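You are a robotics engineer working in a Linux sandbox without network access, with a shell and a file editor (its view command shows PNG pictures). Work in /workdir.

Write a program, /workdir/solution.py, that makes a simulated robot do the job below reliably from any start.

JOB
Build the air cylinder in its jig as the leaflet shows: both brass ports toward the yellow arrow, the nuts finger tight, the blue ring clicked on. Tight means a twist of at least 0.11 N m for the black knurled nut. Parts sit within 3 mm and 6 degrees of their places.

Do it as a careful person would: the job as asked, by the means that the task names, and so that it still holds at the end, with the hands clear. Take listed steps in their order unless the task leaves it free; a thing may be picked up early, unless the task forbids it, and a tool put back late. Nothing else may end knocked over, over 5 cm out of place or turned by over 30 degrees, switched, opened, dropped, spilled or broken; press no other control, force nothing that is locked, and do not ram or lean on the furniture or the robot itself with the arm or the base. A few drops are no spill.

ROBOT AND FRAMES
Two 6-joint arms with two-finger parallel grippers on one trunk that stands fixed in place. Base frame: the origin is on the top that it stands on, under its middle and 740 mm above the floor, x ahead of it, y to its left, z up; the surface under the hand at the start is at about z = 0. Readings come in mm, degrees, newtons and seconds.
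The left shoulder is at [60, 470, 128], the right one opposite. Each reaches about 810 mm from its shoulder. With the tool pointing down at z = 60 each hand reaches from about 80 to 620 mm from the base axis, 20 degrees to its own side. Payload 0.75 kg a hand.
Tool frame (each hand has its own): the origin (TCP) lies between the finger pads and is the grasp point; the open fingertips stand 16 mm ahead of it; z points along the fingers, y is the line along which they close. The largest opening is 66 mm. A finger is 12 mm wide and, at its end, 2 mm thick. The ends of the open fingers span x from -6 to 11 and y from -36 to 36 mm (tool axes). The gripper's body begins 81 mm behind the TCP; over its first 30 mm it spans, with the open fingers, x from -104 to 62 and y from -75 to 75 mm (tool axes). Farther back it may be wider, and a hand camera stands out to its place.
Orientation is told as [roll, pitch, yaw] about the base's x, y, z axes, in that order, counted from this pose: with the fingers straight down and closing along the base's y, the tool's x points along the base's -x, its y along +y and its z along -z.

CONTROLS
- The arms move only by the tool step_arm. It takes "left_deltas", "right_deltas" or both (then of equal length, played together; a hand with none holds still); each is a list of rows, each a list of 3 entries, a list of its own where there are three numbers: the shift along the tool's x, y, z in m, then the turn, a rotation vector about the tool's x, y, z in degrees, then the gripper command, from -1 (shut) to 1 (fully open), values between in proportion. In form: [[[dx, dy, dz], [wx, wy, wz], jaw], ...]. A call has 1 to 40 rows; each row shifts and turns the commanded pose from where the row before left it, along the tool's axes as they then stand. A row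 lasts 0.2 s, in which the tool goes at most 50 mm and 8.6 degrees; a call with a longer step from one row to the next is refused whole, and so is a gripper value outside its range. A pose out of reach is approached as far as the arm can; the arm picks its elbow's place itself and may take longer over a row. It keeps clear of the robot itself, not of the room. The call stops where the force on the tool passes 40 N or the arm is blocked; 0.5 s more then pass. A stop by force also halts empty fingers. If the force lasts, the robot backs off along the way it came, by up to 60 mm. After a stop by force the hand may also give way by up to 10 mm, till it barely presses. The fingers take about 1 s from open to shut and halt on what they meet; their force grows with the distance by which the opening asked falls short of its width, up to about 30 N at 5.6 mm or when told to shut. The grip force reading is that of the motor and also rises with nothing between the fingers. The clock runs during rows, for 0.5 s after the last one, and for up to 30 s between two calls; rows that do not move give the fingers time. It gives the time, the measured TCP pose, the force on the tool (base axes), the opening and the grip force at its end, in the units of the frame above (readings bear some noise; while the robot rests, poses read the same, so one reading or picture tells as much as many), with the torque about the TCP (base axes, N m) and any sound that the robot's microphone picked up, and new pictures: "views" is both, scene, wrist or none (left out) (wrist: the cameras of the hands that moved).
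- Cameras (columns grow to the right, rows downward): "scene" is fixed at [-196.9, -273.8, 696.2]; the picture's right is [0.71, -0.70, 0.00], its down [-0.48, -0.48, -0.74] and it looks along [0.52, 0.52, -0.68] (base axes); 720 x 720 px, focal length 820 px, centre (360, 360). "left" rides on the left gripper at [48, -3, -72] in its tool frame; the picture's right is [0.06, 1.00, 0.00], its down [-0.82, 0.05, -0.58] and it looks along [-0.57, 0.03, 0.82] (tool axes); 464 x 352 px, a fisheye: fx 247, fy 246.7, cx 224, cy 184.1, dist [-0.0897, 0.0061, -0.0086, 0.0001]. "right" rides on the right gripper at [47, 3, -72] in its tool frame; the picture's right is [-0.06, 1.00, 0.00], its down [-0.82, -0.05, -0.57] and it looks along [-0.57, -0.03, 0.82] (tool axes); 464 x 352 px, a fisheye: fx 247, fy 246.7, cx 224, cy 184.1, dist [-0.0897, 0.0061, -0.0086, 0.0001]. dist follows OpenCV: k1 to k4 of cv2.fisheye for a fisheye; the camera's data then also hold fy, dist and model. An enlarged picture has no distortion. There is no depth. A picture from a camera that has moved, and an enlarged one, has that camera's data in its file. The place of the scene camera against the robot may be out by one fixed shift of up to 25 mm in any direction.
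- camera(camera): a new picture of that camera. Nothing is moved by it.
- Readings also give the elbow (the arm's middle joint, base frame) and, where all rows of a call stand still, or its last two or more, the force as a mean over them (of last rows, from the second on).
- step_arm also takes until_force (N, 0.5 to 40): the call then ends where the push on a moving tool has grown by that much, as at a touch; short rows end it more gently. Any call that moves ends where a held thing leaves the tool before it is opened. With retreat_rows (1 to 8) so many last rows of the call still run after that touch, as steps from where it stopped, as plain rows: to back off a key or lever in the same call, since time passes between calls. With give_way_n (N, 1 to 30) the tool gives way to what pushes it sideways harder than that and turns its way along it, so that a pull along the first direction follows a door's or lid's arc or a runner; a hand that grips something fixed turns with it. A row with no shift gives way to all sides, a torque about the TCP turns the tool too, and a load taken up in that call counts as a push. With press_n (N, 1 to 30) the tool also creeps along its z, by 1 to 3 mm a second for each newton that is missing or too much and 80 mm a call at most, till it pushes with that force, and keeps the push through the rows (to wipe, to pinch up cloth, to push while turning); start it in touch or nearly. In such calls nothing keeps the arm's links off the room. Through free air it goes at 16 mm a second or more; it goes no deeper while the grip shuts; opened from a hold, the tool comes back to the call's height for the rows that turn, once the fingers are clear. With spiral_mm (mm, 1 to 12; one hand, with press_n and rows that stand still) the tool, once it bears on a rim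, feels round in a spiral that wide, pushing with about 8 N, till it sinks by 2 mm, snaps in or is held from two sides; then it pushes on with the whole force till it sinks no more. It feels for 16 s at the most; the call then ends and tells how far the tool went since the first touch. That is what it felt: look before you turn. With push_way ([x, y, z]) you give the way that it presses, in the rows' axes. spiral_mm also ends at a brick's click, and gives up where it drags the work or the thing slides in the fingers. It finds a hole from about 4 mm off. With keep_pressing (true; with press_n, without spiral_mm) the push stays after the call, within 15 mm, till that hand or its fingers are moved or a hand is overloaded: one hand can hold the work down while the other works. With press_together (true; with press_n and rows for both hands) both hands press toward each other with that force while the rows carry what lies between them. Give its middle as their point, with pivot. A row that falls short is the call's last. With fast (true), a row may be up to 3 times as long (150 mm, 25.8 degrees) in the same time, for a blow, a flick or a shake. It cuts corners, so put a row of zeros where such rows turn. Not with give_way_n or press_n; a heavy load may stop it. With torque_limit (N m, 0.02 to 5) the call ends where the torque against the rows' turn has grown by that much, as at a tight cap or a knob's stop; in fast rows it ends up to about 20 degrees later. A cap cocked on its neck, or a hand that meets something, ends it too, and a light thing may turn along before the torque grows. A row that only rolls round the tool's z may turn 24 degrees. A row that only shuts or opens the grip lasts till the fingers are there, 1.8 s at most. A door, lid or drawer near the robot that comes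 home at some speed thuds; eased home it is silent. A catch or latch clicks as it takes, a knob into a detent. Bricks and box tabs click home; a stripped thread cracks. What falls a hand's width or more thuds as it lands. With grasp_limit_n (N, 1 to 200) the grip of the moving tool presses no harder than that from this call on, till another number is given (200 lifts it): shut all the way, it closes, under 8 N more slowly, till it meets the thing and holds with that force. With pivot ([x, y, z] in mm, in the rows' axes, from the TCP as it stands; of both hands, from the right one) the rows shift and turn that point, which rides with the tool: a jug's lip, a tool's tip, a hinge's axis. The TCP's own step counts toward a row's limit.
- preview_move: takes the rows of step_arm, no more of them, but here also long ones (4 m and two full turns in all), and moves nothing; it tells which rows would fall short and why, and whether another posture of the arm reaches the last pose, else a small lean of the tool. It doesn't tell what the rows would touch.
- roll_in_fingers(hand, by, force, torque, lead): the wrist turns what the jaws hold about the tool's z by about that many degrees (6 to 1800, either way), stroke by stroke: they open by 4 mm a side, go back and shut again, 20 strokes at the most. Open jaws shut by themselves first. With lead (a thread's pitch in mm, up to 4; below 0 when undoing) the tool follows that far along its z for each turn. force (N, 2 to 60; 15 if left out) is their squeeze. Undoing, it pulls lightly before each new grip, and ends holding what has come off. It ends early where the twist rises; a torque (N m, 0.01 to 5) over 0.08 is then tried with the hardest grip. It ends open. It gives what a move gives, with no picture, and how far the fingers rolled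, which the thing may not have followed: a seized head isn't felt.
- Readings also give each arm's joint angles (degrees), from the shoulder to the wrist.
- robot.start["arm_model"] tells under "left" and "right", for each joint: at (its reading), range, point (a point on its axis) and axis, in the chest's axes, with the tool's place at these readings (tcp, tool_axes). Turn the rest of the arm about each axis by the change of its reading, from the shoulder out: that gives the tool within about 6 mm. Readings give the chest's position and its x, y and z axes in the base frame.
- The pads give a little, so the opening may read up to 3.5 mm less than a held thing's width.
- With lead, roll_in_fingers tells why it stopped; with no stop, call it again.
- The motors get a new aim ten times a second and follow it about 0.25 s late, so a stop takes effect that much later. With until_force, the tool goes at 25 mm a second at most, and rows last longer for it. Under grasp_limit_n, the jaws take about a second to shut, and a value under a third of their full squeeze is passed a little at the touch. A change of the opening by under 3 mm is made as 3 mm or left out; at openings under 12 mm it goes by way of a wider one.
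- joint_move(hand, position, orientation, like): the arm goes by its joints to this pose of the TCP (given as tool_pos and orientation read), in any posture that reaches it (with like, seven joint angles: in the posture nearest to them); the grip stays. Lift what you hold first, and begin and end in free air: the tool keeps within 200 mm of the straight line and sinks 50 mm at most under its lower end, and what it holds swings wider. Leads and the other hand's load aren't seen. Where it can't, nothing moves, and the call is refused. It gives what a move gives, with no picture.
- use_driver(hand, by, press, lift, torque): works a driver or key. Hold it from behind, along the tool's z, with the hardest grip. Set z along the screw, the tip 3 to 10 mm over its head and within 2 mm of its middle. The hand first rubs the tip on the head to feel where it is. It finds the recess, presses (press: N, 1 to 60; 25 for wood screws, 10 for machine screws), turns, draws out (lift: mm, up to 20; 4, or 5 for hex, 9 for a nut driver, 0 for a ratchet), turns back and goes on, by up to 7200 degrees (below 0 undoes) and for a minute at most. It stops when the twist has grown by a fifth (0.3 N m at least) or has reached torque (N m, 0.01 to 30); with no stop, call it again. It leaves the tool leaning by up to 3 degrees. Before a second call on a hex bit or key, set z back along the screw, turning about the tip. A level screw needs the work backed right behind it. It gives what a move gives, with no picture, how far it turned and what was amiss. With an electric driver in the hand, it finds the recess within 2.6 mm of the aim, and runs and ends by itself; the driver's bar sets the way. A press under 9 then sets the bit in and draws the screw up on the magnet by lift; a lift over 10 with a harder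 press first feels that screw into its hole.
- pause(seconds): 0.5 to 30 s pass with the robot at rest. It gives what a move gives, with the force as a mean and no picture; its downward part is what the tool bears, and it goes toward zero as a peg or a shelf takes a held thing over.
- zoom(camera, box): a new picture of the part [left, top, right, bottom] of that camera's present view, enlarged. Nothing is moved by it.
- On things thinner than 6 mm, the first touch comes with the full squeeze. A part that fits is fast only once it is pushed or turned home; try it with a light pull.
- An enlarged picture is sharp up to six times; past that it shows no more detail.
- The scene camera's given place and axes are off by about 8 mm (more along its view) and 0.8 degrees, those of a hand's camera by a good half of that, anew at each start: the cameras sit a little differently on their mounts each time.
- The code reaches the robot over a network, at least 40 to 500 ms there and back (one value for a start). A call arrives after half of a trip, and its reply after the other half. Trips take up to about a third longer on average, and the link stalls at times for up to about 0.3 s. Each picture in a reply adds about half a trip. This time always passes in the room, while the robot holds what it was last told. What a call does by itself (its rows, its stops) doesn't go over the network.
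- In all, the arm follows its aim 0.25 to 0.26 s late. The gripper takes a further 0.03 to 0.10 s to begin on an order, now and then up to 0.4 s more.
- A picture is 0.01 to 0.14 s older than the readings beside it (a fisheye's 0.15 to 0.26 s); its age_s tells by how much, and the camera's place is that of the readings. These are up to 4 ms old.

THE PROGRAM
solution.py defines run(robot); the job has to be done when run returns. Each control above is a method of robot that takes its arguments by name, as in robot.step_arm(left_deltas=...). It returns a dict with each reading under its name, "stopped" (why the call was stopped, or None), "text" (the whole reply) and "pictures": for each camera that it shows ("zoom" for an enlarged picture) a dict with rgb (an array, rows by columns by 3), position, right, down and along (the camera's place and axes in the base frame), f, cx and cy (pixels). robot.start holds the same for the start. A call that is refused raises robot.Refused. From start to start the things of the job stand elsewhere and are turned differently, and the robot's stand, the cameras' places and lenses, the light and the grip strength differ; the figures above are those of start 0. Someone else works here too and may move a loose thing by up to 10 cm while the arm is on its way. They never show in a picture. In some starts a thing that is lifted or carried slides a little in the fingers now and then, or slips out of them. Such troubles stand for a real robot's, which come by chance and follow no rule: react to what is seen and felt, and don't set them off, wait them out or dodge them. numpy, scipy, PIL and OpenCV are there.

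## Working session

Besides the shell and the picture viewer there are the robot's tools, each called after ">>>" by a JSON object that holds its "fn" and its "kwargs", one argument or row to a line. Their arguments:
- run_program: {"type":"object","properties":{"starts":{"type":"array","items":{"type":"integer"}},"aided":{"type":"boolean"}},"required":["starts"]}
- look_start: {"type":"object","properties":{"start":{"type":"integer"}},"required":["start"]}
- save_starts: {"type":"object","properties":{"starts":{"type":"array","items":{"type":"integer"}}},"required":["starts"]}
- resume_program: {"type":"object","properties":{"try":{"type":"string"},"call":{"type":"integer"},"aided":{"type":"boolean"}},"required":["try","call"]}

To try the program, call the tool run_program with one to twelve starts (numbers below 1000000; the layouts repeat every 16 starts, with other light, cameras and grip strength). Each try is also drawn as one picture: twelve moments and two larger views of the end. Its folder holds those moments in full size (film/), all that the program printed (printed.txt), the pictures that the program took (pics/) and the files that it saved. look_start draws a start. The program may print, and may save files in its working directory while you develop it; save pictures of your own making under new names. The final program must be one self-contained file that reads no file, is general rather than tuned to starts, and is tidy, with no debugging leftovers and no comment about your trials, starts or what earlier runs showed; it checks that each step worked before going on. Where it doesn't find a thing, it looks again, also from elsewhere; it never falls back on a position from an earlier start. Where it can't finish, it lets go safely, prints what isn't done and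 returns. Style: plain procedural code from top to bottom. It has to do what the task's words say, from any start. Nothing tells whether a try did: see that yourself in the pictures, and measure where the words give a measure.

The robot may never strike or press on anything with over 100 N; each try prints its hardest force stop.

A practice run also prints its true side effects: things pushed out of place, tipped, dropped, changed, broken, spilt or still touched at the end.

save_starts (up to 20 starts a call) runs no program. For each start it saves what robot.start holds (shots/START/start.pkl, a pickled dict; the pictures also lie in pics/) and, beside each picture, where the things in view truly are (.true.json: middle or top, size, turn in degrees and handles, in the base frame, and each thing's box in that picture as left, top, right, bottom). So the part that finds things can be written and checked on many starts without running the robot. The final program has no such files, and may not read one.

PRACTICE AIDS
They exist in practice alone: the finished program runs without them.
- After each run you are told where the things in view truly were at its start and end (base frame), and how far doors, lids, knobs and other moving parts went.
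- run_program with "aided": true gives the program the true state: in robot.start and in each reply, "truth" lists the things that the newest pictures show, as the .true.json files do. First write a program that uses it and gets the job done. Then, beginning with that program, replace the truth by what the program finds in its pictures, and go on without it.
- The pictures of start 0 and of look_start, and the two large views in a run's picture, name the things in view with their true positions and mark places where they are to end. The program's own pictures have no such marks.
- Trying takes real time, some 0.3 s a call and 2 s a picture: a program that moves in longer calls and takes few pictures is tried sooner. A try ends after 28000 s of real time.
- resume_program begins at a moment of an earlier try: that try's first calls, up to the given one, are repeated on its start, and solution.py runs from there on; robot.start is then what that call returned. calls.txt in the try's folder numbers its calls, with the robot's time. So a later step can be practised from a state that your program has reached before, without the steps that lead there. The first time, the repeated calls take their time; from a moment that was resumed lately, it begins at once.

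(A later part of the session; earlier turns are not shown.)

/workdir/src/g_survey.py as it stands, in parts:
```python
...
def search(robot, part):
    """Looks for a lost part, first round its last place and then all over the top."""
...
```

>>> {"fn": "run_program", "kwargs": {
  "starts": [18,20,30,31,35,21,23,25,17,29,26,22],
  "aided": true
}}

```text
start 18: the program ran to its end; ended at 1631 s after 633 calls; force stops 0; side effects: none; picture: runs/028_start18/film.png
truly, at the start (base frame, mm): tie-rod end cap middle [394.0, 220.0, 60.0], turned -134.0 degrees; cylinder barrel middle [173.0, 113.0, 32.0], turned -168.0 degrees; piston middle [392.0, 404.0, 62.0], turned -84.0 degrees; front cap middle [354.0, 53.0, 16.0], turned 61.0 degrees; black knurled nut middle [315.0, 479.0, 8.0], turned 116.0 degrees; black knurled nut middle [240.0, -26.0, 8.0], turned -25.0 degrees; black knurled nut middle [452.0, 390.0, 8.0], turned -122.0 degrees; black knurled nut middle [436.0, 85.0, 8.0], turned 119.0 degrees; blue wiper ring middle [360.0, -72.0, 5.0], turned 165.0 degrees; leaflet middle [587.0, -475.0, 133.0], turned -90.0 degrees; bushed flex ring middle [368.0, -345.0, 7.0], turned -65.0 degrees; studded hub middle [257.0, -333.0, 25.0], turned -76.0 degrees; drilled hub middle [239.0, -612.0, 14.0], turned -110.0 degrees; brass knurled nut middle [318.0, -235.0, 14.0], turned 90.0 degrees; brass knurled nut middle [278.0, -235.0, 14.0], turned 90.0 degrees; nut block middle [278.0, -235.0, 5.0], turned -90.0 degrees
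truly, at the end (base frame, mm): tie-rod end cap middle [251.0, 85.0, 70.0], turned -92.0 degrees; cylinder barrel middle [253.0, 85.0, 66.0], turned 147.0 degrees; piston middle [252.0, 85.0, 101.0], turned -114.0 degrees; front cap middle [251.0, 85.0, 109.0], turned -92.0 degrees; black knurled nut middle [276.0, 106.0, 130.0], turned -36.0 degrees; black knurled nut middle [232.0, 108.0, 130.0], turned -2.0 degrees; black knurled nut middle [230.0, 64.0, 130.0], turned 52.0 degrees; black knurled nut middle [274.0, 62.0, 130.0], turned 87.0 degrees; blue wiper ring middle [253.0, 85.0, 130.0], turned 133.0 degrees; studded hub middle [257.0, -333.0, 25.0], turned -76.0 degrees; nut block middle [253.0, 330.0, 5.0], turned -90.0 degrees; bushed flex ring middle [368.0, -345.0, 7.0], turned -65.0 degrees; brass knurled nut middle [238.0, -235.0, 14.0], turned 90.0 degrees; brass knurled nut middle [278.0, -235.0, 14.0], turned 90.0 degrees; brass knurled nut middle [318.0, -235.0, 14.0], turned 90.0 degrees; nut block middle [278.0, -235.0, 5.0], turned -90.0 degrees
The cylinder is built.

start 20: the program ran to its end; ended at 1388 s after 463 calls; force stops 8, the hardest at 58 N; side effects: rear cap is still touched; tie nut is still touched; piston is still touched; picture: runs/028_start20/film.png
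truly, at the start (base frame, mm): tie-rod end cap middle [239.0, 139.0, 60.0], turned -2.0 degrees; cylinder barrel middle [101.0, 36.0, 32.0], turned 33.0 degrees; piston middle [92.0, 228.0, 62.0], turned -56.0 degrees; front cap middle [314.0, -144.0, 16.0], turned 33.0 degrees; black knurled nut middle [338.0, 288.0, 8.0], turned -171.0 degrees; black knurled nut middle [374.0, 287.0, 8.0], turned -6.0 degrees; black knurled nut middle [356.0, 231.0, 8.0], turned -52.0 degrees; black knurled nut middle [321.0, 328.0, 8.0], turned 63.0 degrees; blue wiper ring middle [148.0, -84.0, 5.0], turned -143.0 degrees; leaflet middle [537.0, -525.0, 133.0], turned -90.0 degrees; bushed flex ring middle [318.0, -395.0, 7.0], turned -65.0 degrees; studded hub middle [207.0, -383.0, 25.0], turned -76.0 degrees; brass knurled nut middle [268.0, -285.0, 14.0], turned 90.0 degrees; brass knurled nut middle [228.0, -285.0, 14.0], turned 90.0 degrees; nut block middle [228.0, -285.0, 5.0], turned -90.0 degrees; brass knurled nut middle [188.0, -285.0, 14.0], turned 90.0 degrees
truly, at the end (base frame, mm): tie-rod end cap middle [352.0, 60.0, 60.0], turned -135.0 degrees; cylinder barrel middle [352.0, 59.0, 57.0], turned -87.0 degrees; piston middle [351.0, 58.0, 91.0], turned -117.0 degrees; front cap middle [350.0, 59.0, 100.0], turned -135.0 degrees; black knurled nut middle [385.0, 56.0, 129.0], turned 92.0 degrees; black knurled nut middle [352.0, 89.0, 121.0], turned 173.0 degrees; black knurled nut middle [352.0, 27.0, 120.0], turned -64.0 degrees; black knurled nut middle [321.0, 58.0, 120.0], turned 5.0 degrees; blue wiper ring middle [148.0, -84.0, 5.0], turned -143.0 degrees; leaflet middle [527.0, 117.0, 133.0], turned -92.0 degrees; studded hub middle [207.0,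 -383.0, 25.0], turned -76.0 degrees; bushed flex ring middle [318.0, -395.0, 7.0], turned -65.0 degrees; brass knurled nut middle [268.0, -285.0, 14.0], turned 90.0 degrees; brass knurled nut middle [228.0, -285.0, 14.0], turned 90.0 degrees; brass knurled nut middle [188.0, -285.0, 14.0], turned 90.0 degrees; nut block middle [228.0, -285.0, 5.0], turned -90.0 degrees
Mishap: the nut is not where it was.
Mishap: the work cannot be made out.
Mishap: the left hand was stopped in row 25 (left hand): the force on the tool passed its limit at 49 N (the readings are from after the stop); the commanded pose is now the measured one.
Mishap: the left hand was stopped in row 5 (left hand): the force on the tool passed its limit at 48 N (the readings are from after the stop); the commanded pose is now the measured one.
Mishap: the left hand was stopped in row 5 (left hand): the force on the tool passed its limit at 58 N (the readings are from after the stop); the commanded pose is now the measured one.
Mishap: the left hand was stopped in row 5 (left hand): the force on the tool passed its limit at 50 N (the readings are from after the stop); the commanded pose is now the measured one.
Mishap: the left hand was stopped in row 5 (left hand): the force on the tool passed its limit at 53 N (the readings are from after the stop); the commanded pose is now the measured one.
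Mishap: the left hand was stopped in row 5 (left hand): the force on the tool passed its limit at 50 N (the readings are from after the stop); the commanded pose is now the measured one.
Mishap: the left hand was stopped in row 5 (left hand): the force on the tool passed its limit at 54 N (the readings are from after the stop); the commanded pose is now the measured one.
Giving up: the same step has failed again and again.
The hands are not parked: the left hand was stopped in row 5 (left hand): the force on the tool passed its limit at 50 N (the readings are from after the stop); the commanded pose is now the measured one.
Not done: nut, nut, nut, nut, ring.

start 30: the program ran to its end; ended at 201 s after 99 calls; force stops 0; side effects: none; picture: runs/028_start30/film.png
truly, at the start (base frame, mm): tie-rod end cap middle [186.0, 172.0, 60.0], turned -178.0 degrees; cylinder barrel middle [288.0, 35.0, 32.0], turned 0.0 degrees; piston middle [365.0, 90.0, 62.0], turned 128.0 degrees; front cap middle [304.0, -104.0, 16.0], turned -154.0 degrees; black knurled nut middle [137.0, 114.0, 8.0], turned 158.0 degrees; black knurled nut middle [281.0, 358.0, 8.0], turned 120.0 degrees; black knurled nut middle [106.0, 238.0, 8.0], turned 167.0 degrees; black knurled nut middle [258.0, 211.0, 8.0], turned -78.0 degrees; blue wiper ring middle [193.0, -68.0, 5.0], turned -28.0 degrees; leaflet middle [545.0, 28.0, 133.0], turned -95.0 degrees; nut block middle [203.0, 280.0, 5.0], turned -90.0 degrees; brass knurled nut middle [268.0, -285.0, 14.0], turned 90.0 degrees; brass knurled nut middle [228.0, -285.0, 14.0], turned 90.0 degrees; nut block middle [228.0, -285.0, 5.0], turned -90.0 degrees; brass knurled nut middle [188.0, -285.0, 14.0],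 turned 90.0 degrees; studded hub middle [207.0, -383.0, 25.0], turned -76.0 degrees
truly, at the end (base frame, mm): tie-rod end cap middle [186.0, 172.0, 60.0], turned -178.0 degrees; cylinder barrel middle [288.0, 35.0, 32.0], turned 0.0 degrees; piston middle [365.0, 90.0, 62.0], turned 128.0 degrees; front cap middle [304.0, -104.0, 16.0], turned -154.0 degrees; black knurled nut middle [137.0, 114.0, 8.0], turned 158.0 degrees; black knurled nut middle [281.0, 358.0, 8.0], turned 120.0 degrees; black knurled nut middle [106.0, 238.0, 8.0], turned 167.0 degrees; black knurled nut middle [258.0, 211.0, 8.0], turned -78.0 degrees; blue wiper ring middle [193.0, -68.0, 5.0], turned -28.0 degrees; studded hub middle [207.0, -383.0, 25.0], turned -76.0 degrees; bushed flex ring middle [318.0, -395.0, 7.0], turned -65.0 degrees; brass knurled nut middle [268.0, -285.0, 14.0], turned 90.0 degrees; brass knurled nut middle [228.0, -285.0, 14.0], turned 90.0 degrees; brass knurled nut middle [188.0, -285.0, 14.0], turned 90.0 degrees; nut block middle [228.0, -285.0, 5.0], turned -90.0 degrees; nut block middle [203.0, 280.0, 5.0], turned -90.0 degrees
Mishap: the jig is nowhere to be seen.
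Mishap: the jig is nowhere to be seen.
Mishap: the jig is nowhere to be seen.
Mishap: the jig is nowhere to be seen.
Mishap: the jig is nowhere to be seen.
Mishap: the jig is nowhere to be seen.
Mishap: the jig is nowhere to be seen.
Mishap: the jig is nowhere to be seen.
Giving up: the same step has failed again and again.
Not done: end cap, barrel, piston, front cap, nut, nut, nut, nut, ring.

start 31: the program ran to its end; ended at 862 s after 471 calls; force stops 0; side effects: none; picture: runs/028_start31/film.png
truly, at the start (base frame, mm): tie-rod end cap middle [115.0, 281.0, 60.0], turned 92.0 degrees; cylinder barrel middle [168.0, -235.0, 32.0], turned 64.0 degrees; piston middle [333.0, 30.0, 62.0], turned 166.0 degrees; front cap middle [195.0, -133.0, 16.0], turned 60.0 degrees; black knurled nut middle [407.0, 361.0, 8.0], turned -65.0 degrees; black knurled nut middle [363.0, 131.0, 8.0], turned 55.0 degrees; black knurled nut middle [222.0, 193.0, 8.0], turned 75.0 degrees; black knurled nut middle [195.0, 423.0, 8.0], turned 103.0 degrees; blue wiper ring middle [193.0, 116.0, 5.0], turned 58.0 degrees; leaflet middle [528.0, 24.0, 133.0], turned -82.0 degrees; nut block middle [253.0, 280.0, 5.0], turned -90.0 degrees; brass knurled nut middle [278.0, -285.0, 14.0], turned 90.0 degrees; brass knurled nut middle [318.0, -285.0, 14.0], turned 90.0 degrees; brass knurled nut middle [238.0, -285.0, 14.0], turned 90.0 degrees; nut block middle [278.0, -285.0, 5.0], turned -90.0 degrees; studded hub middle [257.0, -383.0, 25.0], turned -76.0 degrees
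truly, at the end (base frame, mm): tie-rod end cap middle [251.0, 35.0, 70.0], turned -91.0 degrees; cylinder barrel middle [255.0, 32.0, 67.0], turned 92.0 degrees; piston middle [254.0, 33.0, 101.0], turned -179.0 degrees; front cap middle [195.0, -133.0, 16.0], turned 60.0 degrees; black knurled nut middle [407.0, 361.0, 8.0], turned -65.0 degrees; black knurled nut middle [363.0, 131.0, 8.0], turned 55.0 degrees; black knurled nut middle [222.0, 193.0, 8.0], turned 75.0 degrees; black knurled nut middle [195.0, 423.0, 8.0], turned 103.0 degrees; blue wiper ring middle [321.0, -88.0, 5.0], turned 12.0 degrees; studded hub middle [257.0, -383.0, 25.0], turned -76.0 degrees; brass knurled nut middle [278.0, -285.0, 14.0], turned 90.0 degrees; brass knurled nut middle [238.0, -285.0, 14.0], turned 90.0 degrees; bushed flex ring middle [368.0, -395.0, 7.0], turned -65.0 degrees; brass knurled nut middle [318.0, -285.0, 14.0], turned 90.0 degrees; nut block middle [278.0, -285.0, 5.0], turned -90.0 degrees; nut block middle [253.0, 280.0, 5.0], turned -90.0 degrees
Mishap: the piston is not in its place.
Mishap: the piston is nowhere to be seen.
Mishap: the piston is nowhere to be seen.
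Mishap: the piston is nowhere to be seen.
Mishap: the piston is nowhere to be seen.
Mishap: the piston is nowhere to be seen.
Mishap: the piston is nowhere to be seen.
Mishap: the piston is nowhere to be seen.
Giving up: the same step has failed again and again.
Not done: piston, front cap, nut, nut, nut, nut, ring.

start 35: the program ran to its end; ended at 2313 s after 939 calls; force stops 0; side effects: none; picture: runs/028_start35/film.png
truly, at the start (base frame, mm): tie-rod end cap middle [50.0, -95.0, 60.0], turned -76.0 degrees; cylinder barrel middle [146.0, -66.0, 32.0], turned -156.0 degrees; piston middle [375.0, 186.0, 62.0], turned 143.0 degrees; front cap middle [325.0, 88.0, 16.0], turned 35.0 degrees; black knurled nut middle [248.0, -60.0, 8.0], turned -88.0 degrees; black knurled nut middle [108.0, 15.0, 8.0], turned -84.0 degrees; black knurled nut middle [368.0, 274.0, 8.0], turned -26.0 degrees; black knurled nut middle [174.0, 145.0, 8.0], turned -128.0 degrees; blue wiper ring middle [226.0, 190.0, 5.0], turned 2.0 degrees; leaflet middle [536.0, -51.0, 133.0], turned -91.0 degrees; nut block middle [203.0, 280.0, 5.0], turned -90.0 degrees; brass knurled nut middle [268.0, -285.0, 14.0], turned 90.0 degrees; brass knurled nut middle [228.0, -285.0, 14.0], turned 90.0 degrees; nut block middle [228.0, -285.0, 5.0], turned -90.0 degrees; brass knurled nut middle [188.0, -285.0, 14.0], turned 90.0 degrees; studded hub middle [207.0, -383.0, 25.0], turned -76.0 degrees
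truly, at the end (base frame, mm): tie-rod end cap middle [202.0, 35.0, 70.0], turned -90.0 degrees; cylinder barrel middle [204.0, 36.0, 66.0], turned -158.0 degrees; piston middle [203.0, 36.0, 101.0], turned 101.0 degrees; front cap middle [202.0, 36.0, 109.0], turned -90.0 degrees; black knurled nut middle [248.0, -60.0, 8.0], turned -88.0 degrees; black knurled nut middle [108.0, 15.0, 8.0], turned -84.0 degrees; black knurled nut middle [322.0, 32.0, 8.0], turned 73.0 degrees; black knurled nut middle [226.0, 13.0, 130.0], turned -16.0 degrees; blue wiper ring middle [226.0, 190.0, 5.0], turned 2.0 degrees; studded hub middle [207.0, -383.0, 25.0], turned -76.0 degrees; bushed flex ring middle [318.0, -395.0, 7.0], turned -65.0 degrees; brass knurled nut middle [268.0, -285.0, 14.0], turned 90.0 degrees; brass knurled nut middle [228.0, -285.0, 14.0], turned 90.0 degrees; brass knurled nut middle [188.0, -285.0, 14.0], turned 90.0 degrees; nut block middle [228.0, -285.0, 5.0], turned -90.0 degrees; nut block middle [203.0, 280.0, 5.0], turned -90.0 degrees
Mishap: the left hand was stopped in row 14 (left hand): the held thing left the tool; the commanded pose is now the measured one.
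Mishap: the nut is not in its place.
Mishap: the nut is nowhere to be seen.
Mishap: the nut is nowhere to be seen.
Mishap: the nut is nowhere to be seen.
Mishap: a nut does not find its rod.
Mishap: a nut does not find its rod.
Mishap: a nut does not find its rod.
Mishap: a nut does not find its rod.
Giving up: the same step has failed again and again.
Not done: nut, nut, nut, nut, ring.

start 21: the program ran to its end; ended at 1997 s after 792 calls; force stops 0; side effects: none; picture: runs/028_start21/film.png
truly, at the start (base frame, mm): tie-rod end cap middle [305.0, 418.0, 60.0], turned -106.0 degrees; cylinder barrel middle [426.0, 3.0, 32.0], turned 33.0 degrees; piston middle [245.0, -70.0, 62.0], turned 10.0 degrees; front cap middle [347.0, -117.0, 16.0], turned -36.0 degrees; black knurled nut middle [319.0, 112.0, 8.0], turned 29.0 degrees; black knurled nut middle [445.0, 216.0, 8.0], turned 88.0 degrees; black knurled nut middle [133.0, 258.0, 8.0], turned -80.0 degrees; black knurled nut middle [362.0, 64.0, 8.0], turned 95.0 degrees; blue wiper ring middle [391.0, -199.0, 5.0], turned -93.0 degrees; leaflet middle [594.0, -19.0, 133.0], turned -96.0 degrees; brass knurled nut middle [318.0, -285.0, 14.0], turned 90.0 degrees; nut block middle [253.0, 280.0, 5.0], turned -90.0 degrees; brass knurled nut middle [278.0, -285.0, 14.0], turned 90.0 degrees; nut block middle [278.0, -285.0, 5.0], turned -90.0 degrees; brass knurled nut middle [238.0, -285.0, 14.0], turned 90.0 degrees; studded hub middle [257.0, -383.0, 25.0], turned -76.0 degrees
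truly, at the end (base frame, mm): tie-rod end cap middle [251.0, 35.0, 70.0], turned -91.0 degrees; cylinder barrel middle [253.0, 35.0, 66.0], turned -10.0 degrees; piston middle [253.0, 35.0, 101.0], turned 32.0 degrees; front cap middle [252.0, 35.0, 109.0], turned -91.0 degrees; black knurled nut middle [275.0, 56.0, 130.0], turned 155.0 degrees; black knurled nut middle [274.0, 12.0, 130.0], turned 80.0 degrees; black knurled nut middle [230.0, 13.0, 130.0], turned -169.0 degrees; black knurled nut middle [231.0, 57.0, 130.0], turned 64.0 degrees; blue wiper ring middle [253.0, 35.0, 131.0], turned -51.0 degrees; studded hub middle [257.0, -383.0, 25.0], turned -76.0 degrees; brass knurled nut middle [238.0, -285.0, 14.0], turned 90.0 degrees; brass knurled nut middle [278.0, -285.0, 14.0], turned 90.0 degrees; nut block middle [253.0, 280.0, 5.0], turned -90.0 degrees; brass knurled nut middle [318.0, -285.0, 14.0], turned 90.0 degrees; bushed flex ring middle [368.0, -395.0, 7.0], turned -65.0 degrees; nut block middle [278.0, -285.0, 5.0], turned -90.0 degrees
Mishap: the right hand cannot reach that far.
Mishap: the right hand cannot reach that far.
Mishap: the right hand cannot reach that far.
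Mishap: the right hand cannot reach that far.
Mishap: the right hand cannot reach that far.
Mishap: the right hand cannot reach that far.
Mishap: the right hand cannot reach that far.
Mishap: the right hand cannot reach that far.
Giving up: the same step has failed again and again.
Not done: ring.

start 23: the program ran to its end; ended at 970 s after 523 calls; force stops 0; side effects: none; picture: runs/028_start23/film.png
truly, at the start (base frame, mm): tie-rod end cap middle [375.0, -86.0, 60.0], turned 74.0 degrees; cylinder barrel middle [396.0, 26.0, 32.0], turned 87.0 degrees; piston middle [256.0, 422.0, 62.0], turned 103.0 degrees; front cap middle [269.0, -126.0, 16.0], turned -148.0 degrees; black knurled nut middle [108.0, 30.0, 8.0], turned -127.0 degrees; black knurled nut middle [92.0, 192.0, 8.0], turned -178.0 degrees; black knurled nut middle [237.0, 104.0, 8.0], turned -35.0 degrees; black knurled nut middle [347.0, 288.0, 8.0], turned 36.0 degrees; blue wiper ring middle [491.0, 64.0, 5.0], turned -58.0 degrees; leaflet middle [632.0, -20.0, 133.0], turned -89.0 degrees; nut block middle [253.0, 280.0, 5.0], turned -90.0 degrees; brass knurled nut middle [318.0, -285.0, 14.0], turned 90.0 degrees; brass knurled nut middle [278.0, -285.0, 14.0], turned 90.0 degrees; nut block middle [278.0, -285.0, 5.0], turned -90.0 degrees; brass knurled nut middle [238.0, -285.0, 14.0], turned 90.0 degrees; studded hub middle [257.0, -383.0, 25.0], turned -76.0 degrees
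truly, at the end (base frame, mm): tie-rod end cap middle [252.0, 35.0, 70.0], turned -90.0 degrees; cylinder barrel middle [253.0, 34.0, 66.0], turned 57.0 degrees; piston middle [253.0, 34.0, 101.0], turned 28.0 degrees; front cap middle [252.0, 34.0, 109.0], turned -90.0 degrees; black knurled nut middle [108.0, 30.0, 8.0], turned -127.0 degrees; black knurled nut middle [276.0, 13.0, 134.0], turned -17.0 degrees; black knurled nut middle [269.0, 176.0, 8.0], turned -2.0 degrees; black knurled nut middle [347.0, 288.0, 8.0], turned 36.0 degrees; blue wiper ring middle [491.0, 64.0, 5.0], turned -58.0 degrees; studded hub middle [257.0, -383.0, 25.0], turned -76.0 degrees; brass knurled nut middle [278.0, -285.0, 14.0], turned 90.0 degrees; brass knurled nut middle [238.0, -285.0, 14.0], turned 90.0 degrees; bushed flex ring middle [368.0, -395.0, 7.0], turned -65.0 degrees; brass knurled nut middle [318.0, -285.0, 14.0], turned 90.0 degrees; nut block middle [278.0, -285.0, 5.0], turned -90.0 degrees; nut block middle [253.0, 280.0, 5.0], turned -90.0 degrees
Mishap: the nut is not in its place.
Mishap: the nut is nowhere to be seen.
Mishap: the nut is nowhere to be seen.
Mishap: the nut is nowhere to be seen.
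Mishap: the nut is nowhere to be seen.
Mishap: the nut is nowhere to be seen.
Mishap: the nut is nowhere to be seen.
Mishap: the nut is nowhere to be seen.
Giving up: the same step has failed again and again.
Not done: nut, nut, nut, nut, ring.

start 25: the program ran to its end; ended at 1953 s after 792 calls; force stops 2, the hardest at 45 N; side effects: none; picture: runs/028_start25/film.png
truly, at the start (base frame, mm): tie-rod end cap middle [343.0, 59.0, 60.0], turned -5.0 degrees; cylinder barrel middle [415.0, -19.0, 32.0], turned 106.0 degrees; piston middle [347.0, 227.0, 62.0], turned -24.0 degrees; front cap middle [224.0, -91.0, 16.0], turned 104.0 degrees; black knurled nut middle [248.0, 140.0, 8.0], turned 124.0 degrees; black knurled nut middle [349.0, 343.0, 8.0], turned 41.0 degrees; black knurled nut middle [205.0, 206.0, 8.0], turned -65.0 degrees; black knurled nut middle [289.0, 354.0, 8.0], turned 18.0 degrees; blue wiper ring middle [184.0, 9.0, 5.0], turned 31.0 degrees; nut block middle [253.0, 280.0, 5.0], turned -90.0 degrees; leaflet middle [601.0, -37.0, 133.0], turned -97.0 degrees; brass knurled nut middle [278.0, -285.0, 14.0], turned 90.0 degrees; brass knurled nut middle [318.0, -285.0, 14.0], turned 90.0 degrees; brass knurled nut middle [238.0, -285.0, 14.0], turned 90.0 degrees; nut block middle [278.0, -285.0, 5.0], turned -90.0 degrees; studded hub middle [257.0, -383.0, 25.0], turned -76.0 degrees
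truly, at the end (base frame, mm): tie-rod end cap middle [252.0, 35.0, 70.0], turned -90.0 degrees; cylinder barrel middle [253.0, 36.0, 66.0], turned 155.0 degrees; piston middle [253.0, 36.0, 101.0], turned -55.0 degrees; front cap middle [252.0, 36.0, 109.0], turned -90.0 degrees; black knurled nut middle [275.0, 58.0, 130.0], turned -96.0 degrees; black knurled nut middle [231.0, 57.0, 130.0], turned 9.0 degrees; black knurled nut middle [275.0, 14.0, 130.0], turned -78.0 degrees; black knurled nut middle [231.0, 13.0, 130.0], turned -70.0 degrees; blue wiper ring middle [253.0, 36.0, 130.0], turned 39.0 degrees; studded hub middle [257.0, -383.0, 25.0], turned -76.0 degrees; brass knurled nut middle [238.0, -285.0, 14.0], turned 90.0 degrees; brass knurled nut middle [278.0, -285.0, 14.0], turned 90.0 degrees; brass knurled nut middle [318.0, -285.0, 14.0], turned 90.0 degrees; nut block middle [278.0, -285.0, 5.0], turned -90.0 degrees; bushed flex ring middle [368.0, -395.0, 7.0], turned -65.0 degrees; nut block middle [253.0, 280.0, 5.0], turned -90.0 degrees
Mishap: the ring is not where it was.
Mishap: the ring cannot be made out in the fingers.
Mishap: the left hand was stopped in row 5 (left hand): the force on the tool passed its limit at 40 N (the readings are from after the stop); the commanded pose is now the measured one.
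Mishap: the left hand cannot reach that far.
Mishap: the left hand cannot reach that far.
Mishap: the ring is not in its place.
Mishap: the left hand was stopped in row 2 (left hand): the force on the tool passed its limit at 45 N (the readings are from after the stop); the commanded pose is now the measured one.
The cylinder is built.

start 17: the program ran to its end; ended at 1978 s after 782 calls; force stops 0; side effects: none; picture: runs/028_start17/film.png
truly, at the start (base frame, mm): tie-rod end cap middle [251.0, 333.0, 60.0], turned 86.0 degrees; cylinder barrel middle [322.0, 112.0, 32.0], turned 87.0 degrees; piston middle [323.0, -109.0, 62.0], turned -12.0 degrees; front cap middle [84.0, -119.0, 16.0], turned -89.0 degrees; black knurled nut middle [340.0, 61.0, 8.0], turned 117.0 degrees; black knurled nut middle [390.0, 200.0, 8.0], turned 4.0 degrees; black knurled nut middle [271.0, 79.0, 8.0], turned -97.0 degrees; black knurled nut middle [418.0, 123.0, 8.0], turned -177.0 degrees; blue wiper ring middle [231.0, -195.0, 5.0], turned 137.0 degrees; nut block middle [253.0, 230.0, 5.0], turned -90.0 degrees; brass knurled nut middle [318.0, -335.0, 14.0], turned 90.0 degrees; brass knurled nut middle [278.0, -335.0, 14.0], turned 90.0 degrees; nut block middle [278.0, -335.0, 5.0], turned -90.0 degrees; brass knurled nut middle [238.0, -335.0, 14.0], turned 90.0 degrees; leaflet middle [594.0, 49.0, 133.0], turned -88.0 degrees; studded hub middle [257.0, -433.0, 25.0], turned -76.0 degrees
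truly, at the end (base frame, mm): tie-rod end cap middle [251.0, -15.0, 70.0], turned -92.0 degrees; cylinder barrel middle [253.0, -15.0, 66.0], turned -31.0 degrees; piston middle [253.0, -15.0, 101.0], turned -21.0 degrees; front cap middle [252.0, -15.0, 109.0], turned -92.0 degrees; black knurled nut middle [232.0, 8.0, 130.0], turned 57.0 degrees; black knurled nut middle [274.0, -38.0, 130.0], turned 69.0 degrees; black knurled nut middle [276.0, 6.0, 130.0], turned 60.0 degrees; black knurled nut middle [230.0, -36.0, 130.0], turned 5.0 degrees; blue wiper ring middle [253.0, -15.0, 130.0], turned 164.0 degrees; studded hub middle [257.0, -433.0, 25.0], turned -76.0 degrees; brass knurled nut middle [238.0, -335.0, 14.0], turned 90.0 degrees; brass knurled nut middle [278.0, -335.0, 14.0], turned 90.0 degrees; brass knurled nut middle [318.0, -335.0, 14.0], turned 90.0 degrees; nut block middle [278.0, -335.0, 5.0], turned -90.0 degrees; bushed flex ring middle [368.0, -445.0, 7.0], turned -65.0 degrees; nut block middle [253.0, 230.0, 5.0], turned -90.0 degrees
Mishap: the nut is not in its place.
The cylinder is built.

start 29: the program ran to its end; ended at 1960 s after 724 calls; force stops 0; side effects: none; picture: runs/028_start29/film.png
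truly, at the start (base frame, mm): tie-rod end cap middle [353.0, -28.0, 60.0], turned -180.0 degrees; cylinder barrel middle [272.0, -213.0, 32.0], turned 99.0 degrees; piston middle [84.0, 233.0, 62.0], turned 48.0 degrees; front cap middle [80.0, -83.0, 16.0], turned -78.0 degrees; black knurled nut middle [266.0, 147.0, 8.0], turned -57.0 degrees; black knurled nut middle [281.0, -97.0, 8.0], turned 167.0 degrees; black knurled nut middle [142.0, 232.0, 8.0], turned 42.0 degrees; black knurled nut middle [286.0, 191.0, 8.0], turned 175.0 degrees; blue wiper ring middle [339.0, 129.0, 5.0], turned 86.0 degrees; leaflet middle [532.0, -19.0, 133.0], turned -88.0 degrees; nut block middle [253.0, 280.0, 5.0], turned -90.0 degrees; brass knurled nut middle [278.0, -285.0, 14.0], turned 90.0 degrees; brass knurled nut middle [318.0, -285.0, 14.0], turned 90.0 degrees; brass knurled nut middle [238.0, -285.0, 14.0], turned 90.0 degrees; nut block middle [278.0, -285.0, 5.0], turned -90.0 degrees; studded hub middle [257.0, -383.0, 25.0], turned -76.0 degrees
truly, at the end (base frame, mm): tie-rod end cap middle [251.0, 35.0, 70.0], turned -92.0 degrees; cylinder barrel middle [252.0, 35.0, 66.0], turned 136.0 degrees; piston middle [252.0, 35.0, 101.0], turned 35.0 degrees; front cap middle [251.0, 35.0, 109.0], turned -92.0 degrees; black knurled nut middle [276.0, 56.0, 130.0], turned 74.0 degrees; black knurled nut middle [230.0, 14.0, 130.0], turned 129.0 degrees; black knurled nut middle [232.0, 58.0, 130.0], turned 43.0 degrees; black knurled nut middle [274.0, 12.0, 130.0], turned -178.0 degrees; blue wiper ring middle [252.0, 35.0, 130.0], turned 39.0 degrees; studded hub middle [257.0, -383.0, 25.0], turned -76.0 degrees; brass knurled nut middle [278.0, -285.0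, 14.0], turned 90.0 degrees; brass knurled nut middle [238.0, -285.0, 14.0], turned 90.0 degrees; bushed flex ring middle [368.0, -395.0, 7.0], turned -65.0 degrees; brass knurled nut middle [318.0, -285.0, 14.0], turned 90.0 degrees; nut block middle [278.0, -285.0, 5.0], turned -90.0 degrees; nut block middle [253.0, 280.0, 5.0], turned -90.0 degrees
The cylinder is built.

start 26: the program ran to its end; ended at 1621 s after 642 calls; force stops 0; side effects: none; picture: runs/028_start26/film.png
truly, at the start (base frame, mm): tie-rod end cap middle [71.0, 99.0, 60.0], turned 75.0 degrees; cylinder barrel middle [349.0, 134.0, 32.0], turned 7.0 degrees; piston middle [117.0, 178.0, 62.0], turned 15.0 degrees; front cap middle [196.0, -192.0, 16.0], turned 106.0 degrees; black knurled nut middle [103.0, 237.0, 8.0], turned 105.0 degrees; black knurled nut middle [313.0, 258.0, 8.0], turned 50.0 degrees; black knurled nut middle [267.0, 369.0, 8.0], turned -144.0 degrees; black knurled nut middle [317.0, -46.0, 8.0], turned -28.0 degrees; blue wiper ring middle [288.0, 30.0, 5.0], turned 178.0 degrees; leaflet middle [537.0, -525.0, 133.0], turned -90.0 degrees; bushed flex ring middle [318.0, -395.0, 7.0], turned -65.0 degrees; studded hub middle [207.0, -383.0, 25.0], turned -76.0 degrees; nut block middle [203.0, 280.0, 5.0], turned -90.0 degrees; brass knurled nut middle [268.0, -285.0, 14.0], turned 90.0 degrees; brass knurled nut middle [228.0, -285.0, 14.0], turned 90.0 degrees; nut block middle [228.0, -285.0, 5.0], turned -90.0 degrees
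truly, at the end (base frame, mm): tie-rod end cap middle [201.0, 35.0, 70.0], turned -92.0 degrees; cylinder barrel middle [203.0, 35.0, 66.0], turned -40.0 degrees; piston middle [203.0, 35.0, 101.0], turned 2.0 degrees; front cap middle [202.0, 35.0, 109.0], turned -92.0 degrees; black knurled nut middle [224.0, 12.0, 130.0], turned 101.0 degrees; black knurled nut middle [226.0, 56.0, 130.0], turned -77.0 degrees; black knurled nut middle [182.0, 58.0, 130.0], turned -171.0 degrees; black knurled nut middle [180.0, 14.0, 130.0], turned -78.0 degrees; blue wiper ring middle [203.0, 35.0, 130.0], turned 131.0 degrees; studded hub middle [207.0, -383.0, 25.0], turned -76.0 degrees; bushed flex ring middle [318.0, -395.0, 7.0], turned -65.0 degrees; brass knurled nut middle [268.0, -285.0, 14.0], turned 90.0 degrees; brass knurled nut middle [228.0, -285.0, 14.0], turned 90.0 degrees; nut block middle [228.0, -285.0, 5.0], turned -90.0 degrees; brass knurled nut middle [188.0, -285.0, 14.0], turned 90.0 degrees; nut block middle [203.0, 280.0, 5.0], turned -90.0 degrees
The cylinder is built.

start 22: the program ran to its end; ended at 1044 s after 426 calls; force stops 0; side effects: none; picture: runs/028_start22/film.png
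truly, at the start (base frame, mm): tie-rod end cap middle [382.0, 37.0, 60.0], turned 50.0 degrees; cylinder barrel middle [364.0, -134.0, 32.0], turned -162.0 degrees; piston middle [256.0, 133.0, 62.0], turned 178.0 degrees; front cap middle [108.0, 74.0, 16.0], turned 164.0 degrees; black knurled nut middle [104.0, 227.0, 8.0], turned -69.0 degrees; black knurled nut middle [143.0, 356.0, 8.0], turned 26.0 degrees; black knurled nut middle [366.0, 267.0, 8.0], turned 69.0 degrees; black knurled nut middle [546.0, 233.0, 8.0], turned -11.0 degrees; blue wiper ring middle [127.0, -45.0, 5.0], turned 10.0 degrees; leaflet middle [546.0, -34.0, 133.0], turned -87.0 degrees; brass knurled nut middle [278.0, -285.0, 14.0], turned 90.0 degrees; brass knurled nut middle [318.0, -285.0, 14.0], turned 90.0 degrees; brass knurled nut middle [238.0, -285.0, 14.0], turned 90.0 degrees; nut block middle [253.0, 280.0, 5.0], turned -90.0 degrees; nut block middle [278.0, -285.0, 5.0], turned -90.0 degrees; studded hub middle [257.0, -383.0, 25.0], turned -76.0 degrees
truly, at the end (base frame, mm): tie-rod end cap middle [251.0, 35.0, 70.0], turned -89.0 degrees; cylinder barrel middle [253.0, 35.0, 66.0], turned -118.0 degrees; piston middle [252.0, 35.0, 101.0], turned -165.0 degrees; front cap middle [251.0, 35.0, 109.0], turned -89.0 degrees; black knurled nut middle [275.0, 13.0, 136.0], turned -106.0 degrees; black knurled nut middle [143.0, 356.0, 8.0], turned 26.0 degrees; black knurled nut middle [366.0, 267.0, 8.0], turned 69.0 degrees; black knurled nut middle [230.0, 56.0, 130.0], turned 21.0 degrees; blue wiper ring middle [127.0, -45.0, 5.0], turned 10.0 degrees; studded hub middle [257.0, -383.0, 25.0], turned -76.0 degrees; brass knurled nut middle [278.0, -285.0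, 14.0], turned 90.0 degrees; bushed flex ring middle [368.0, -395.0, 7.0], turned -65.0 degrees; brass knurled nut middle [318.0, -285.0, 14.0], turned 90.0 degrees; brass knurled nut middle [238.0, -285.0, 14.0], turned 90.0 degrees; nut block middle [278.0, -285.0, 5.0], turned -90.0 degrees; nut block middle [253.0, 280.0, 5.0], turned -90.0 degrees
Mishap: the nut is not in its place.
Mishap: the nut is nowhere to be seen.
Mishap: the left hand was stopped in row 18 (left hand): the arm was blocked (upper arm on something outside); the commanded pose is now the measured one.
Mishap: the left hand was stopped in row 4 (left hand): the arm was blocked (upper arm on something outside); the commanded pose is now the measured one.
Mishap: the left hand was stopped in row 4 (left hand): the arm was blocked (upper arm on something outside); the commanded pose is now the measured one.
Mishap: the left hand was stopped in row 4 (left hand): the arm was blocked (upper arm on something outside); the commanded pose is now the measured one.
Mishap: the left hand was stopped in row 4 (left hand): the arm was blocked (upper arm on something outside); the commanded pose is now the measured one.
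Mishap: the left hand was stopped in row 4 (left hand): the arm was blocked (upper arm on something outside); the commanded pose is now the measured one.
Giving up: the same step has failed again and again.
Not done: nut, nut, nut, nut, ring.
```

```bash
cd /workdir
show(){ n=$(grep -n "TROUBLE" runs/028_start$1/log.txt | sed -n "${2}p" | cut -d: -f1); sed -n "$((n-$3)),$((n+${4:-1}))p" runs/028_start$1/log.txt | cut -c1-${5:-170}; }; echo 20; show 20 1 8; show 20 2 32 22
```

```text
20
[478]   held front cap 83.0 [-0.35 -0.31 -0.44] [0.4 0.7 0.1] Fz 9.4
[486]    work 67 0.81 0.81 [ 0.22 -0.42 -0.26] [0. 0. 0.]
[486]   fitted front cap 67 0.9 [ 0.2   0.46 -0.39] [-0.2 -0.3 -0. ] (202, 36, 109, -90, 0) 
[486] SNAP fit_part3 call 183
[486] plan nut left lean 0 yaw -45
[486]    travel right [ 260. -400.  240.] top 221.0 room 24.5 routes 1
[495]    travel left [364. 228.  51.] top 147.0 room 32.3 routes 2
[500]    sight nut 68 0.0 [-8.8  1.2 -2. ] [0. 0. 0.]
[500] TROUBLE pick nut | the nut is not where it was | call 187
[500]    TRUTH [('cap', 202, 35, 70, -90, 0), ('barrel', 204, 36, 66, -42, 0), ('piston', 204, 36, 101, -57, 0), ('cap', 202, 36, 109, -90, 0), ('nut', 338, 288, 8, -171,
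[1191] picked nut gap 14.8 in hand [-0.4  0.   0.4] grip 30.0
[1195]    travel left [229.  54. 164.] top 211.0 room 31.3 routes 12
[1206]    in hand nut 107 0.79 0.71 [0.82 0.04 0.98] [-0.1  3.2  0. ] gap 14.8
[1206]    work 107 0.81 0.8 [-0.68 -1.24  0.61] [ 0.2 -0.2 -0.1]
[1206]   held nut 136.0 [0.56 1.99 2.  ] [ 1.6 -2.1 -0.2] Fz 0.9
[1210]    in hand nut 108 0.81 0.84 [0.03 0.02 0.04] [-0.2  0.2  0. ] gap 14.8
[1210]    work 108 0.83 0.83 [ 0.04  0.37 -0.06] [0.  0.1 0. ]
[1210]   held nut 124.0 [-2.12 -0.03  0.58] [-0.3 -0.2  0.1] Fz 0.7
[1222]    settle left 4 [ 0.05  0.48 -0.15] 0.26
[1225]    press 5 F [0.6, 1.3, 5.8] [ 0.34  1.58 -2.92]
[1225]    in hand nut 109 0.83 0.75 [ 0.14 -0.07 -0.03] [-0.   0.3  0. ] gap 14.8
[1225]    work 109 0.78 0.78 [ 0.04 -0.12 -0.26] [-0.1  0.  -0.1]
[1225]   held nut 120.0 [ 3.5  -1.29 -2.11] [ 0.9 -0.5 -0. ] Fz 5.8
[1247]    settle left 6 [-1.25 -0.08 -0.2 ] 0.16
[1250]    press 5 F [0.5, -4.9, -0.3] [ 1.5   1.69 -1.1 ]
[1250]   nut drop 0.6
[1271]    settle left 6 [-0.47  0.58 -0.74] 0.47
[1274]    press 5 F [-1.7, -0.9, 2.8] [2.16 1.93 0.48]
[1274]   nut drop -0.98
[1289]    settle left 5 [-0.48 -0.75  0.87] 0.14
[1292]    press 5 F [-0.6, 1.4, 7.8] [1.83 0.94 2.23]
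[1292]   nut drop -2.73
[1298]    in hand nut 110 0.73 0.76 [0.46 0.07 3.12] [ 0.   3.8 -0. ] gap 14.8
[1298]    work 110 0.59 0.63 [ 0.4  -0.59  0.71] [ 0.4 -0.2  0.3]
[1298]   held nut 124.0 [ 0.06 -0.21 -3.16] [ 2.3 -2.5 -0.6] Fz -10.6
[1309]    settle left 3 [-1.95 -0.22 -0.4 ] 0.1
[1309]    in hand nut 111 0.76 0.76 [0.32 0.07 1.36] [-0.1  4.   0. ] gap 14.8
[1309]    work 111 0.47 0.62 [-1.28 -0.44  3.42] [ 0.5 -0.5 -0.2]
[1309]   held nut 124.0 [-0.58  0.36 -5.6 ] [ 2.3 -2.3  0.1] Fz -8.7
[1331]    settle left 6 [1.29 0.78 4.02] 0.85
[1331]    in hand nut 112 0.74 0.76 [1.53 0.1  0.54] [-0.1  6.8  0. ] gap 14.8
[1331]    work 112 0.25 0.26 [ 0.03 -0.93  0.11] [-0.1 -0.1  0.4]
[1331] TROUBLE insert nut | the work cannot be made out | call 430
[1331]    TRUTH [('cap', 211, 45, 78, -91, 12), ('barrel', 214, 45, 74, -44, 12), ('piston', 209, 40, 108, -63, 12), ('cap', 206, 39, 116, -91, 12), ('nut', 225, 56, 149,
[1337]    travel left [351.  60.  48.] top 213.0 room 28.2 routes 12
[1343]    call left {} F [-1.6, 1.2, 1.3] gap 14.6 [376.5  64.8 132.4] left joints allow a turn about the tool's z of: [80.0, -260.0] | stops so far: 1, the hardest at 49
[1343] TROUBLE set down nut | the left hand was stopped in row 25 (left hand): the force on the tool passed its limit at 49 N (the readings are from after the stop); the 
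[1343]    TRUTH [('cap', 343, 63, 60, -123, 0), ('barrel', 344, 62, 56, -75, 0), ('piston', 343, 62, 91, -97, 0), ('cap', 342, 62, 99, -123, 0), ('nut', 374, 69, 127, 71,
[1348]    travel left [351.  60.  48.] top 91.0 room 32.2 routes 1
[1350]    call left {} F [-2.9, 1.7, 3.6] gap 14.6 [382.   60.7 133.2] left joints allow a turn about the tool's z of: [80.0, -260.0] | stops so far: 2, the hardest at 49
[1350] TROUBLE set down nut | the left hand was stopped in row 5 (left hand): the force on the tool passed its limit at 48 N (the readings are from after the stop); the c
[1350]    TRUTH [('cap', 346, 61, 61, -125, 2), ('barrel', 347, 60, 57, -77, 2), ('piston', 348, 60, 92, -99, 2), ('cap', 347, 60, 100, -125, 2), ('nut', 380, 65, 127, 74
[1354]    travel left [350.  60.  48.] top 92.0 room 31.7 routes 1
[1356]    call left {} F [-1.4, 1.7, 5.1] gap 14.2 [384.6  56.9 133.2] left joints allow a turn about the tool's z of: [80.0, -260.0] | stops so far: 3, the hardest at 58
[1356] TROUBLE set down nut | the left hand was stopped in row 5 (left hand): the force on the tool passed its limit at 58 N (the readings are from after the stop); the c
[1356]    TRUTH [('cap', 350, 61, 61, -131, 1), ('barrel', 351, 60, 57, -84, 1), ('piston', 351, 60, 91, -108, 1), ('cap', 350, 61, 100, -131, 1), ('nut', 382, 62, 127, 7
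[1361]    travel left [350.  61.  48.] top 91.0 room 31.3 routes 1
[1362]    call left {} F [-1.9, 2.2, 3.3] gap 14.2 [385.1  56.6 133. ] left joints allow a turn about the tool's z of: [90.0, -260.0] | stops so far: 4, the hardest at 58
[1362] TROUBLE set down nut | the left hand was stopped in row 5 (left hand): the force on the tool passed its limit at 50 N (the readings are from after the stop); the c
[1362]    TRUTH [('cap', 351, 61, 60, -133, 0), ('barrel', 351, 60, 56, -85, 0), ('piston', 352, 60, 91, -111, 0), ('cap', 351, 61, 99, -133, 0), ('nut', 383, 61, 127, 81
[1367]    travel left [350.  61.  48.] top 92.0 room 31.1 routes 1
[1369]    call left {} F [-1.7, 3.2, 2.9] gap 14.6 [386.1  54.1 133.1] left joints allow a turn about the tool's z of: [90.0, -250.0] | stops so far: 5, the hardest at 58
[1369] TROUBLE set down nut | the left hand was stopped in row 5 (left hand): the force on the tool passed its limit at 53 N (the readings are from after the stop); the c
[1369]    TRUTH [('cap', 352, 60, 60, -135, 0), ('barrel', 353, 59, 56, -87, 0), ('piston', 353, 59, 91, -117, 0), ('cap', 352, 60, 99, -135, 0), ('nut', 384, 59, 128, 85
[1373]    travel left [350.  61.  48.] top 91.0 room 31.0 routes 1
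```

```bash
cd /workdir; python3 - <<'EOF'
import re,glob
for f in sorted(glob.glob('runs/028_start*/log.txt')):
    L=open(f).read().split('\n'); out=[]
    for i,l in enumerate(L):
        if 'held nut 120' in l:
            m=re.search(r'held nut 120.0 \[(.*?)\]',l).group(1).split(); v=[float(x) for x in m]
            pr=re.search(r'F \[(.*?)\] \[(.*?)\]',L[i-3]); ih=re.search(r'\[([^\]]*)\] \[([^\]]*)\] gap',L[i-2])
            out.append(f"\n  [{l.split(']')[0][1:]}] ref r={((v[0]**2+v[1]**2)**.5):.1f} z={v[2]:.1f} Fz={pr.group(1).split(',')[2]} sw={ih.group(2).split()[1]} |")
        if 'nut drop' in l:
            pr=re.search(r'F \[(.*?)\] \[(.*?)\]',L[i-1]); v=[float(x) for x in pr.group(2).split()]
            out.append(f" {l.split()[-1]}({(v[0]**2+v[1]**2)**.5:.1f},F{pr.group(1).split(',')[2].strip()})")
        if 'fitted nut' in l and 'glide' not in l and any('nut drop' in x for x in L[i-3:i]):
            m=re.search(r'fitted nut \d+ (\S+) \[(.*?)\].*?\((.*?)\)',l); out.append(f" => sh {m.group(1)} z {m.group(2).split()[2]} true {m.group(3).split(',')[2]}")
        if 'TROUBLE' in l and 'nowhere' not in l and 'nut' in l: out.append(' !'+l.split('|')[1][:30])
    print(f[5:16],''.join(out))
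EOF
```

```text
028_start17 
  [517] ref r=5.9 z=-2.4 Fz= 4.7 sw=0.3 | 1.85(0.1,F1.2) => sh 0.84 z 6.17 true  136
  [718] ref r=4.4 z=-1.3 Fz= 7.1 sw=-0.6 | 1.86(0.8,F2.2) => sh 0.92 z 4.99 true  136
  [924] ref r=5.1 z=-2.4 Fz= 6.3 sw=1.2 | 1.94(1.0,F9.8) => sh 0.08 z 5.32 true  130 ! the nut is not in its place 
  [1088] ref r=4.3 z=-1.4 Fz= 9.6 sw=0.2 | 1.99(1.3,F5.5) => sh 0.77 z 5.47 true  136
  [1337] ref r=7.8 z=-3.3 Fz= 3.0 sw=0.4 | 1.7(0.8,F9.9) => sh 0.82 z 5.68 true  136
028_start18 
  [469] ref r=5.7 z=-2.0 Fz= 5.5 sw=0.5 | 2.06(0.5,F7.4) => sh 0.79 z 6.26 true  136
  [650] ref r=5.7 z=-1.2 Fz= 8.9 sw=-0.2 | 2.24(0.5,F9.1) => sh 0.85 z 4.8 true  136
  [839] ref r=5.5 z=-2.7 Fz= 7.3 sw=0.3 | 1.9(0.3,F5.1) => sh 0.83 z 5.49 true  136
  [1038] ref r=4.8 z=-2.7 Fz= 3.6 sw=0.2 | 2.07(1.0,F6.0) => sh 0.95 z 4.92 true  136
028_start20  ! the nut is not where it was 
  [565] ref r=5.0 z=-1.8 Fz= 4.5 sw=0.1 | 2.09(0.8,F4.3) => sh 0.61 z 6.09 true  136
  [780] ref r=7.2 z=-1.1 Fz= 8.1 sw=0.3 | 2.05(1.7,F4.5) => sh 0.89 z 4.4 true  136
  [997] ref r=4.5 z=-2.4 Fz= 6.1 sw=-0. | 2.24(0.4,F9.2) => sh 0.82 z 4.96 true  136
  [1225] ref r=3.7 z=-2.1 Fz= 5.8 sw=0.3 | 0.6(2.3,F-0.3) -0.98(2.9,F2.8) -2.73(2.1,F7.8) ! the work cannot be made out  ! the left hand was stopped in  ! the left hand was stopped in  ! the left hand was stopped in  ! the left hand was stopped in  ! the left hand was stopped in  ! the left hand was stopped in  ! the left hand was stopped in 
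028_start21 
  [541] ref r=6.4 z=-1.9 Fz= 7.7 sw=-0.7 | 1.71(0.4,F6.6) => sh 0.77 z 6.16 true  136
  [763] ref r=4.5 z=-1.2 Fz= 8.6 sw=0.1 | 2.06(1.0,F11.2) => sh 0.81 z 3.97 true  136
  [996] ref r=5.4 z=-2.2 Fz= 5.0 sw=0. | 2.02(0.4,F4.5) => sh 0.85 z 4.69 true  136
  [1235] ref r=3.4 z=-1.6 Fz= 7.9 sw=0.1 | 2.43(1.8,F11.8) => sh 0.95 z 4.95 true  136
028_start22 
  [605] ref r=3.8 z=-2.1 Fz= 5.9 sw=-0.7 | 1.66(0.8,F6.7) => sh 0.75 z 6.84 true  136
  [827] ref r=4.4 z=-2.6 Fz= 5.8 sw=-0.1 | 1.72(0.2,F10.8) => sh 0.32 z 6.48 true  136 ! the nut is not in its place  ! the left hand was stopped in  ! the left hand was stopped in  ! the left hand was stopped in  ! the left hand was stopped in  ! the left hand was stopped in  ! the left hand was stopped in 
028_start23 
  [515] ref r=5.7 z=-2.1 Fz= 4.1 sw=-0. | 2.08(0.5,F8.1) => sh 0.83 z 5.15 true  136 ! the nut is not in its place 
028_start25 
  [541] ref r=4.3 z=-2.3 Fz= 1.8 sw=0.6 | 2.17(0.7,F8.8) => sh 0.77 z 6.03 true  136
  [733] ref r=5.2 z=-1.9 Fz= 7.9 sw=1.2 | 1.88(0.5,F4.6) => sh 0.95 z 4.88 true  136
  [922] ref r=4.7 z=-1.7 Fz= 7.7 sw=-0.1 | 1.99(0.1,F7.3) => sh 0.76 z 5.79 true  136
  [1129] ref r=5.9 z=-1.8 Fz= 14.2 sw=0.1 | 1.93(1.4,F5.1) => sh 0.86 z 5.51 true  136
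028_start26 
  [443] ref r=5.4 z=-2.0 Fz= 5.6 sw=0.2 | 2.12(0.4,F5.9) => sh 0.76 z 6.42 true  136
  [635] ref r=4.5 z=-0.9 Fz= 10.0 sw=0. | 1.78(1.6,F2.6) => sh 0.85 z 5.38 true  136
  [831] ref r=4.6 z=-2.0 Fz= 4.2 sw=0.4 | 1.77(0.5,F7.2) => sh 0.82 z 4.8 true  136
  [1014] ref r=4.5 z=-2.1 Fz= 7.2 sw=0.4 | 2.03(1.2,F6.3) => sh 0.83 z 5.55 true  136
028_start29 
  [601] ref r=4.8 z=-2.2 Fz= 11.8 sw=2.3 | 1.93(1.7,F10.6) => sh 0.83 z 4.47 true  136
  [820] ref r=4.7 z=-2.6 Fz= 4.4 sw=0.2 | 1.88(0.5,F6.3) => sh 0.68 z 4.44 true  136
  [1055] ref r=5.5 z=-1.4 Fz= 12.2 sw=-0.8 | 1.99(0.4,F5.2) => sh 0.88 z 4.63 true  136
  [1261] ref r=4.4 z=-0.8 Fz= 9.7 sw=-0.1 | 1.86(1.3,F5.3) => sh 0.89 z 4.93 true  136
028_start30 
028_start31 
028_start35 
  [591] ref r=6.2 z=-1.2 Fz= 5.5 sw=0.6 | 1.65(0.4,F4.5) => sh 0.71 z 6.04 true  136 ! the nut is not in its place 
  [1074] ref r=2.1 z=7.2 Fz= 33.1 sw=0.7 | -0.14(2.6,F32.5) -0.06(1.6,F34.2) -0.07(0.9,F34.6)
  [1171] ref r=1.3 z=5.6 Fz= 34.3 sw=2.2 | 0.02(0.7,F29.0) -0.03(0.6,F27.7) -0.1(0.8,F25.9)
  [1248] ref r=2.8 z=5.9 Fz= 25.3 sw=0.5 | 0.05(0.6,F23.2) -0.14(0.2,F19.3) -0.16(0.6,F18.5) ! a nut does not find its rod 
  [1401] ref r=3.3 z=6.9 Fz= 39.0 sw=0.9 | -0.25(2.9,F33.3) -0.18(2.0,F35.4) -0.11(0.9,F29.1)
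  [1507] ref r=2.0 z=6.4 Fz= 37.3 sw=-0.3 | -0.12(0.7,F29.0) -0.11(0.9,F27.3) 0.1(0.4,F27.4)
  [1575] ref r=1.4 z=6.6 Fz= 32.8 sw=0.6 | 0.17(0.8,F27.2) 0.15(0.9,F23.6) 0.04(1.2,F25.1) ! a nut does not find its rod 
  [1721] ref r=1.1 z=6.4 Fz= 32.4 sw=2.7 | -0.37(2.8,F33.1) -0.48(1.4,F26.1) -0.14(0.2,F28.8)
  [1806] ref r=1.9 z=6.8 Fz= 35.0 sw=-0.8 | -0.01(1.4,F34.4) -0.18(0.9,F26.0) -0.32(0.7,F29.6)
  [1876] ref r=1.7 z=7.0 Fz= 33.7 sw=0.5 | 0.14(1.5,F31.5) 0.14(1.2,F28.9) 0.1(1.2,F29.7) ! a nut does not find its rod 
  [2056] ref r=2.0 z=6.9 Fz= 35.8 sw=0.2 | -0.16(2.7,F29.3) -0.2(1.7,F28.3) -0.08(0.8,F24.6)
  [2174] ref r=3.3 z=4.3 Fz= 12.6 sw=-0.7 | 0.02(1.0,F12.1) -0.03(0.9,F10.2) 0.0(0.8,F13.1)
  [2229] ref r=4.1 z=3.1 Fz= 12.3 sw=-1.2 | -0.11(1.0,F11.8) -0.15(1.7,F7.7) -0.36(0.9,F8.7) ! a nut does not find its rod 
```

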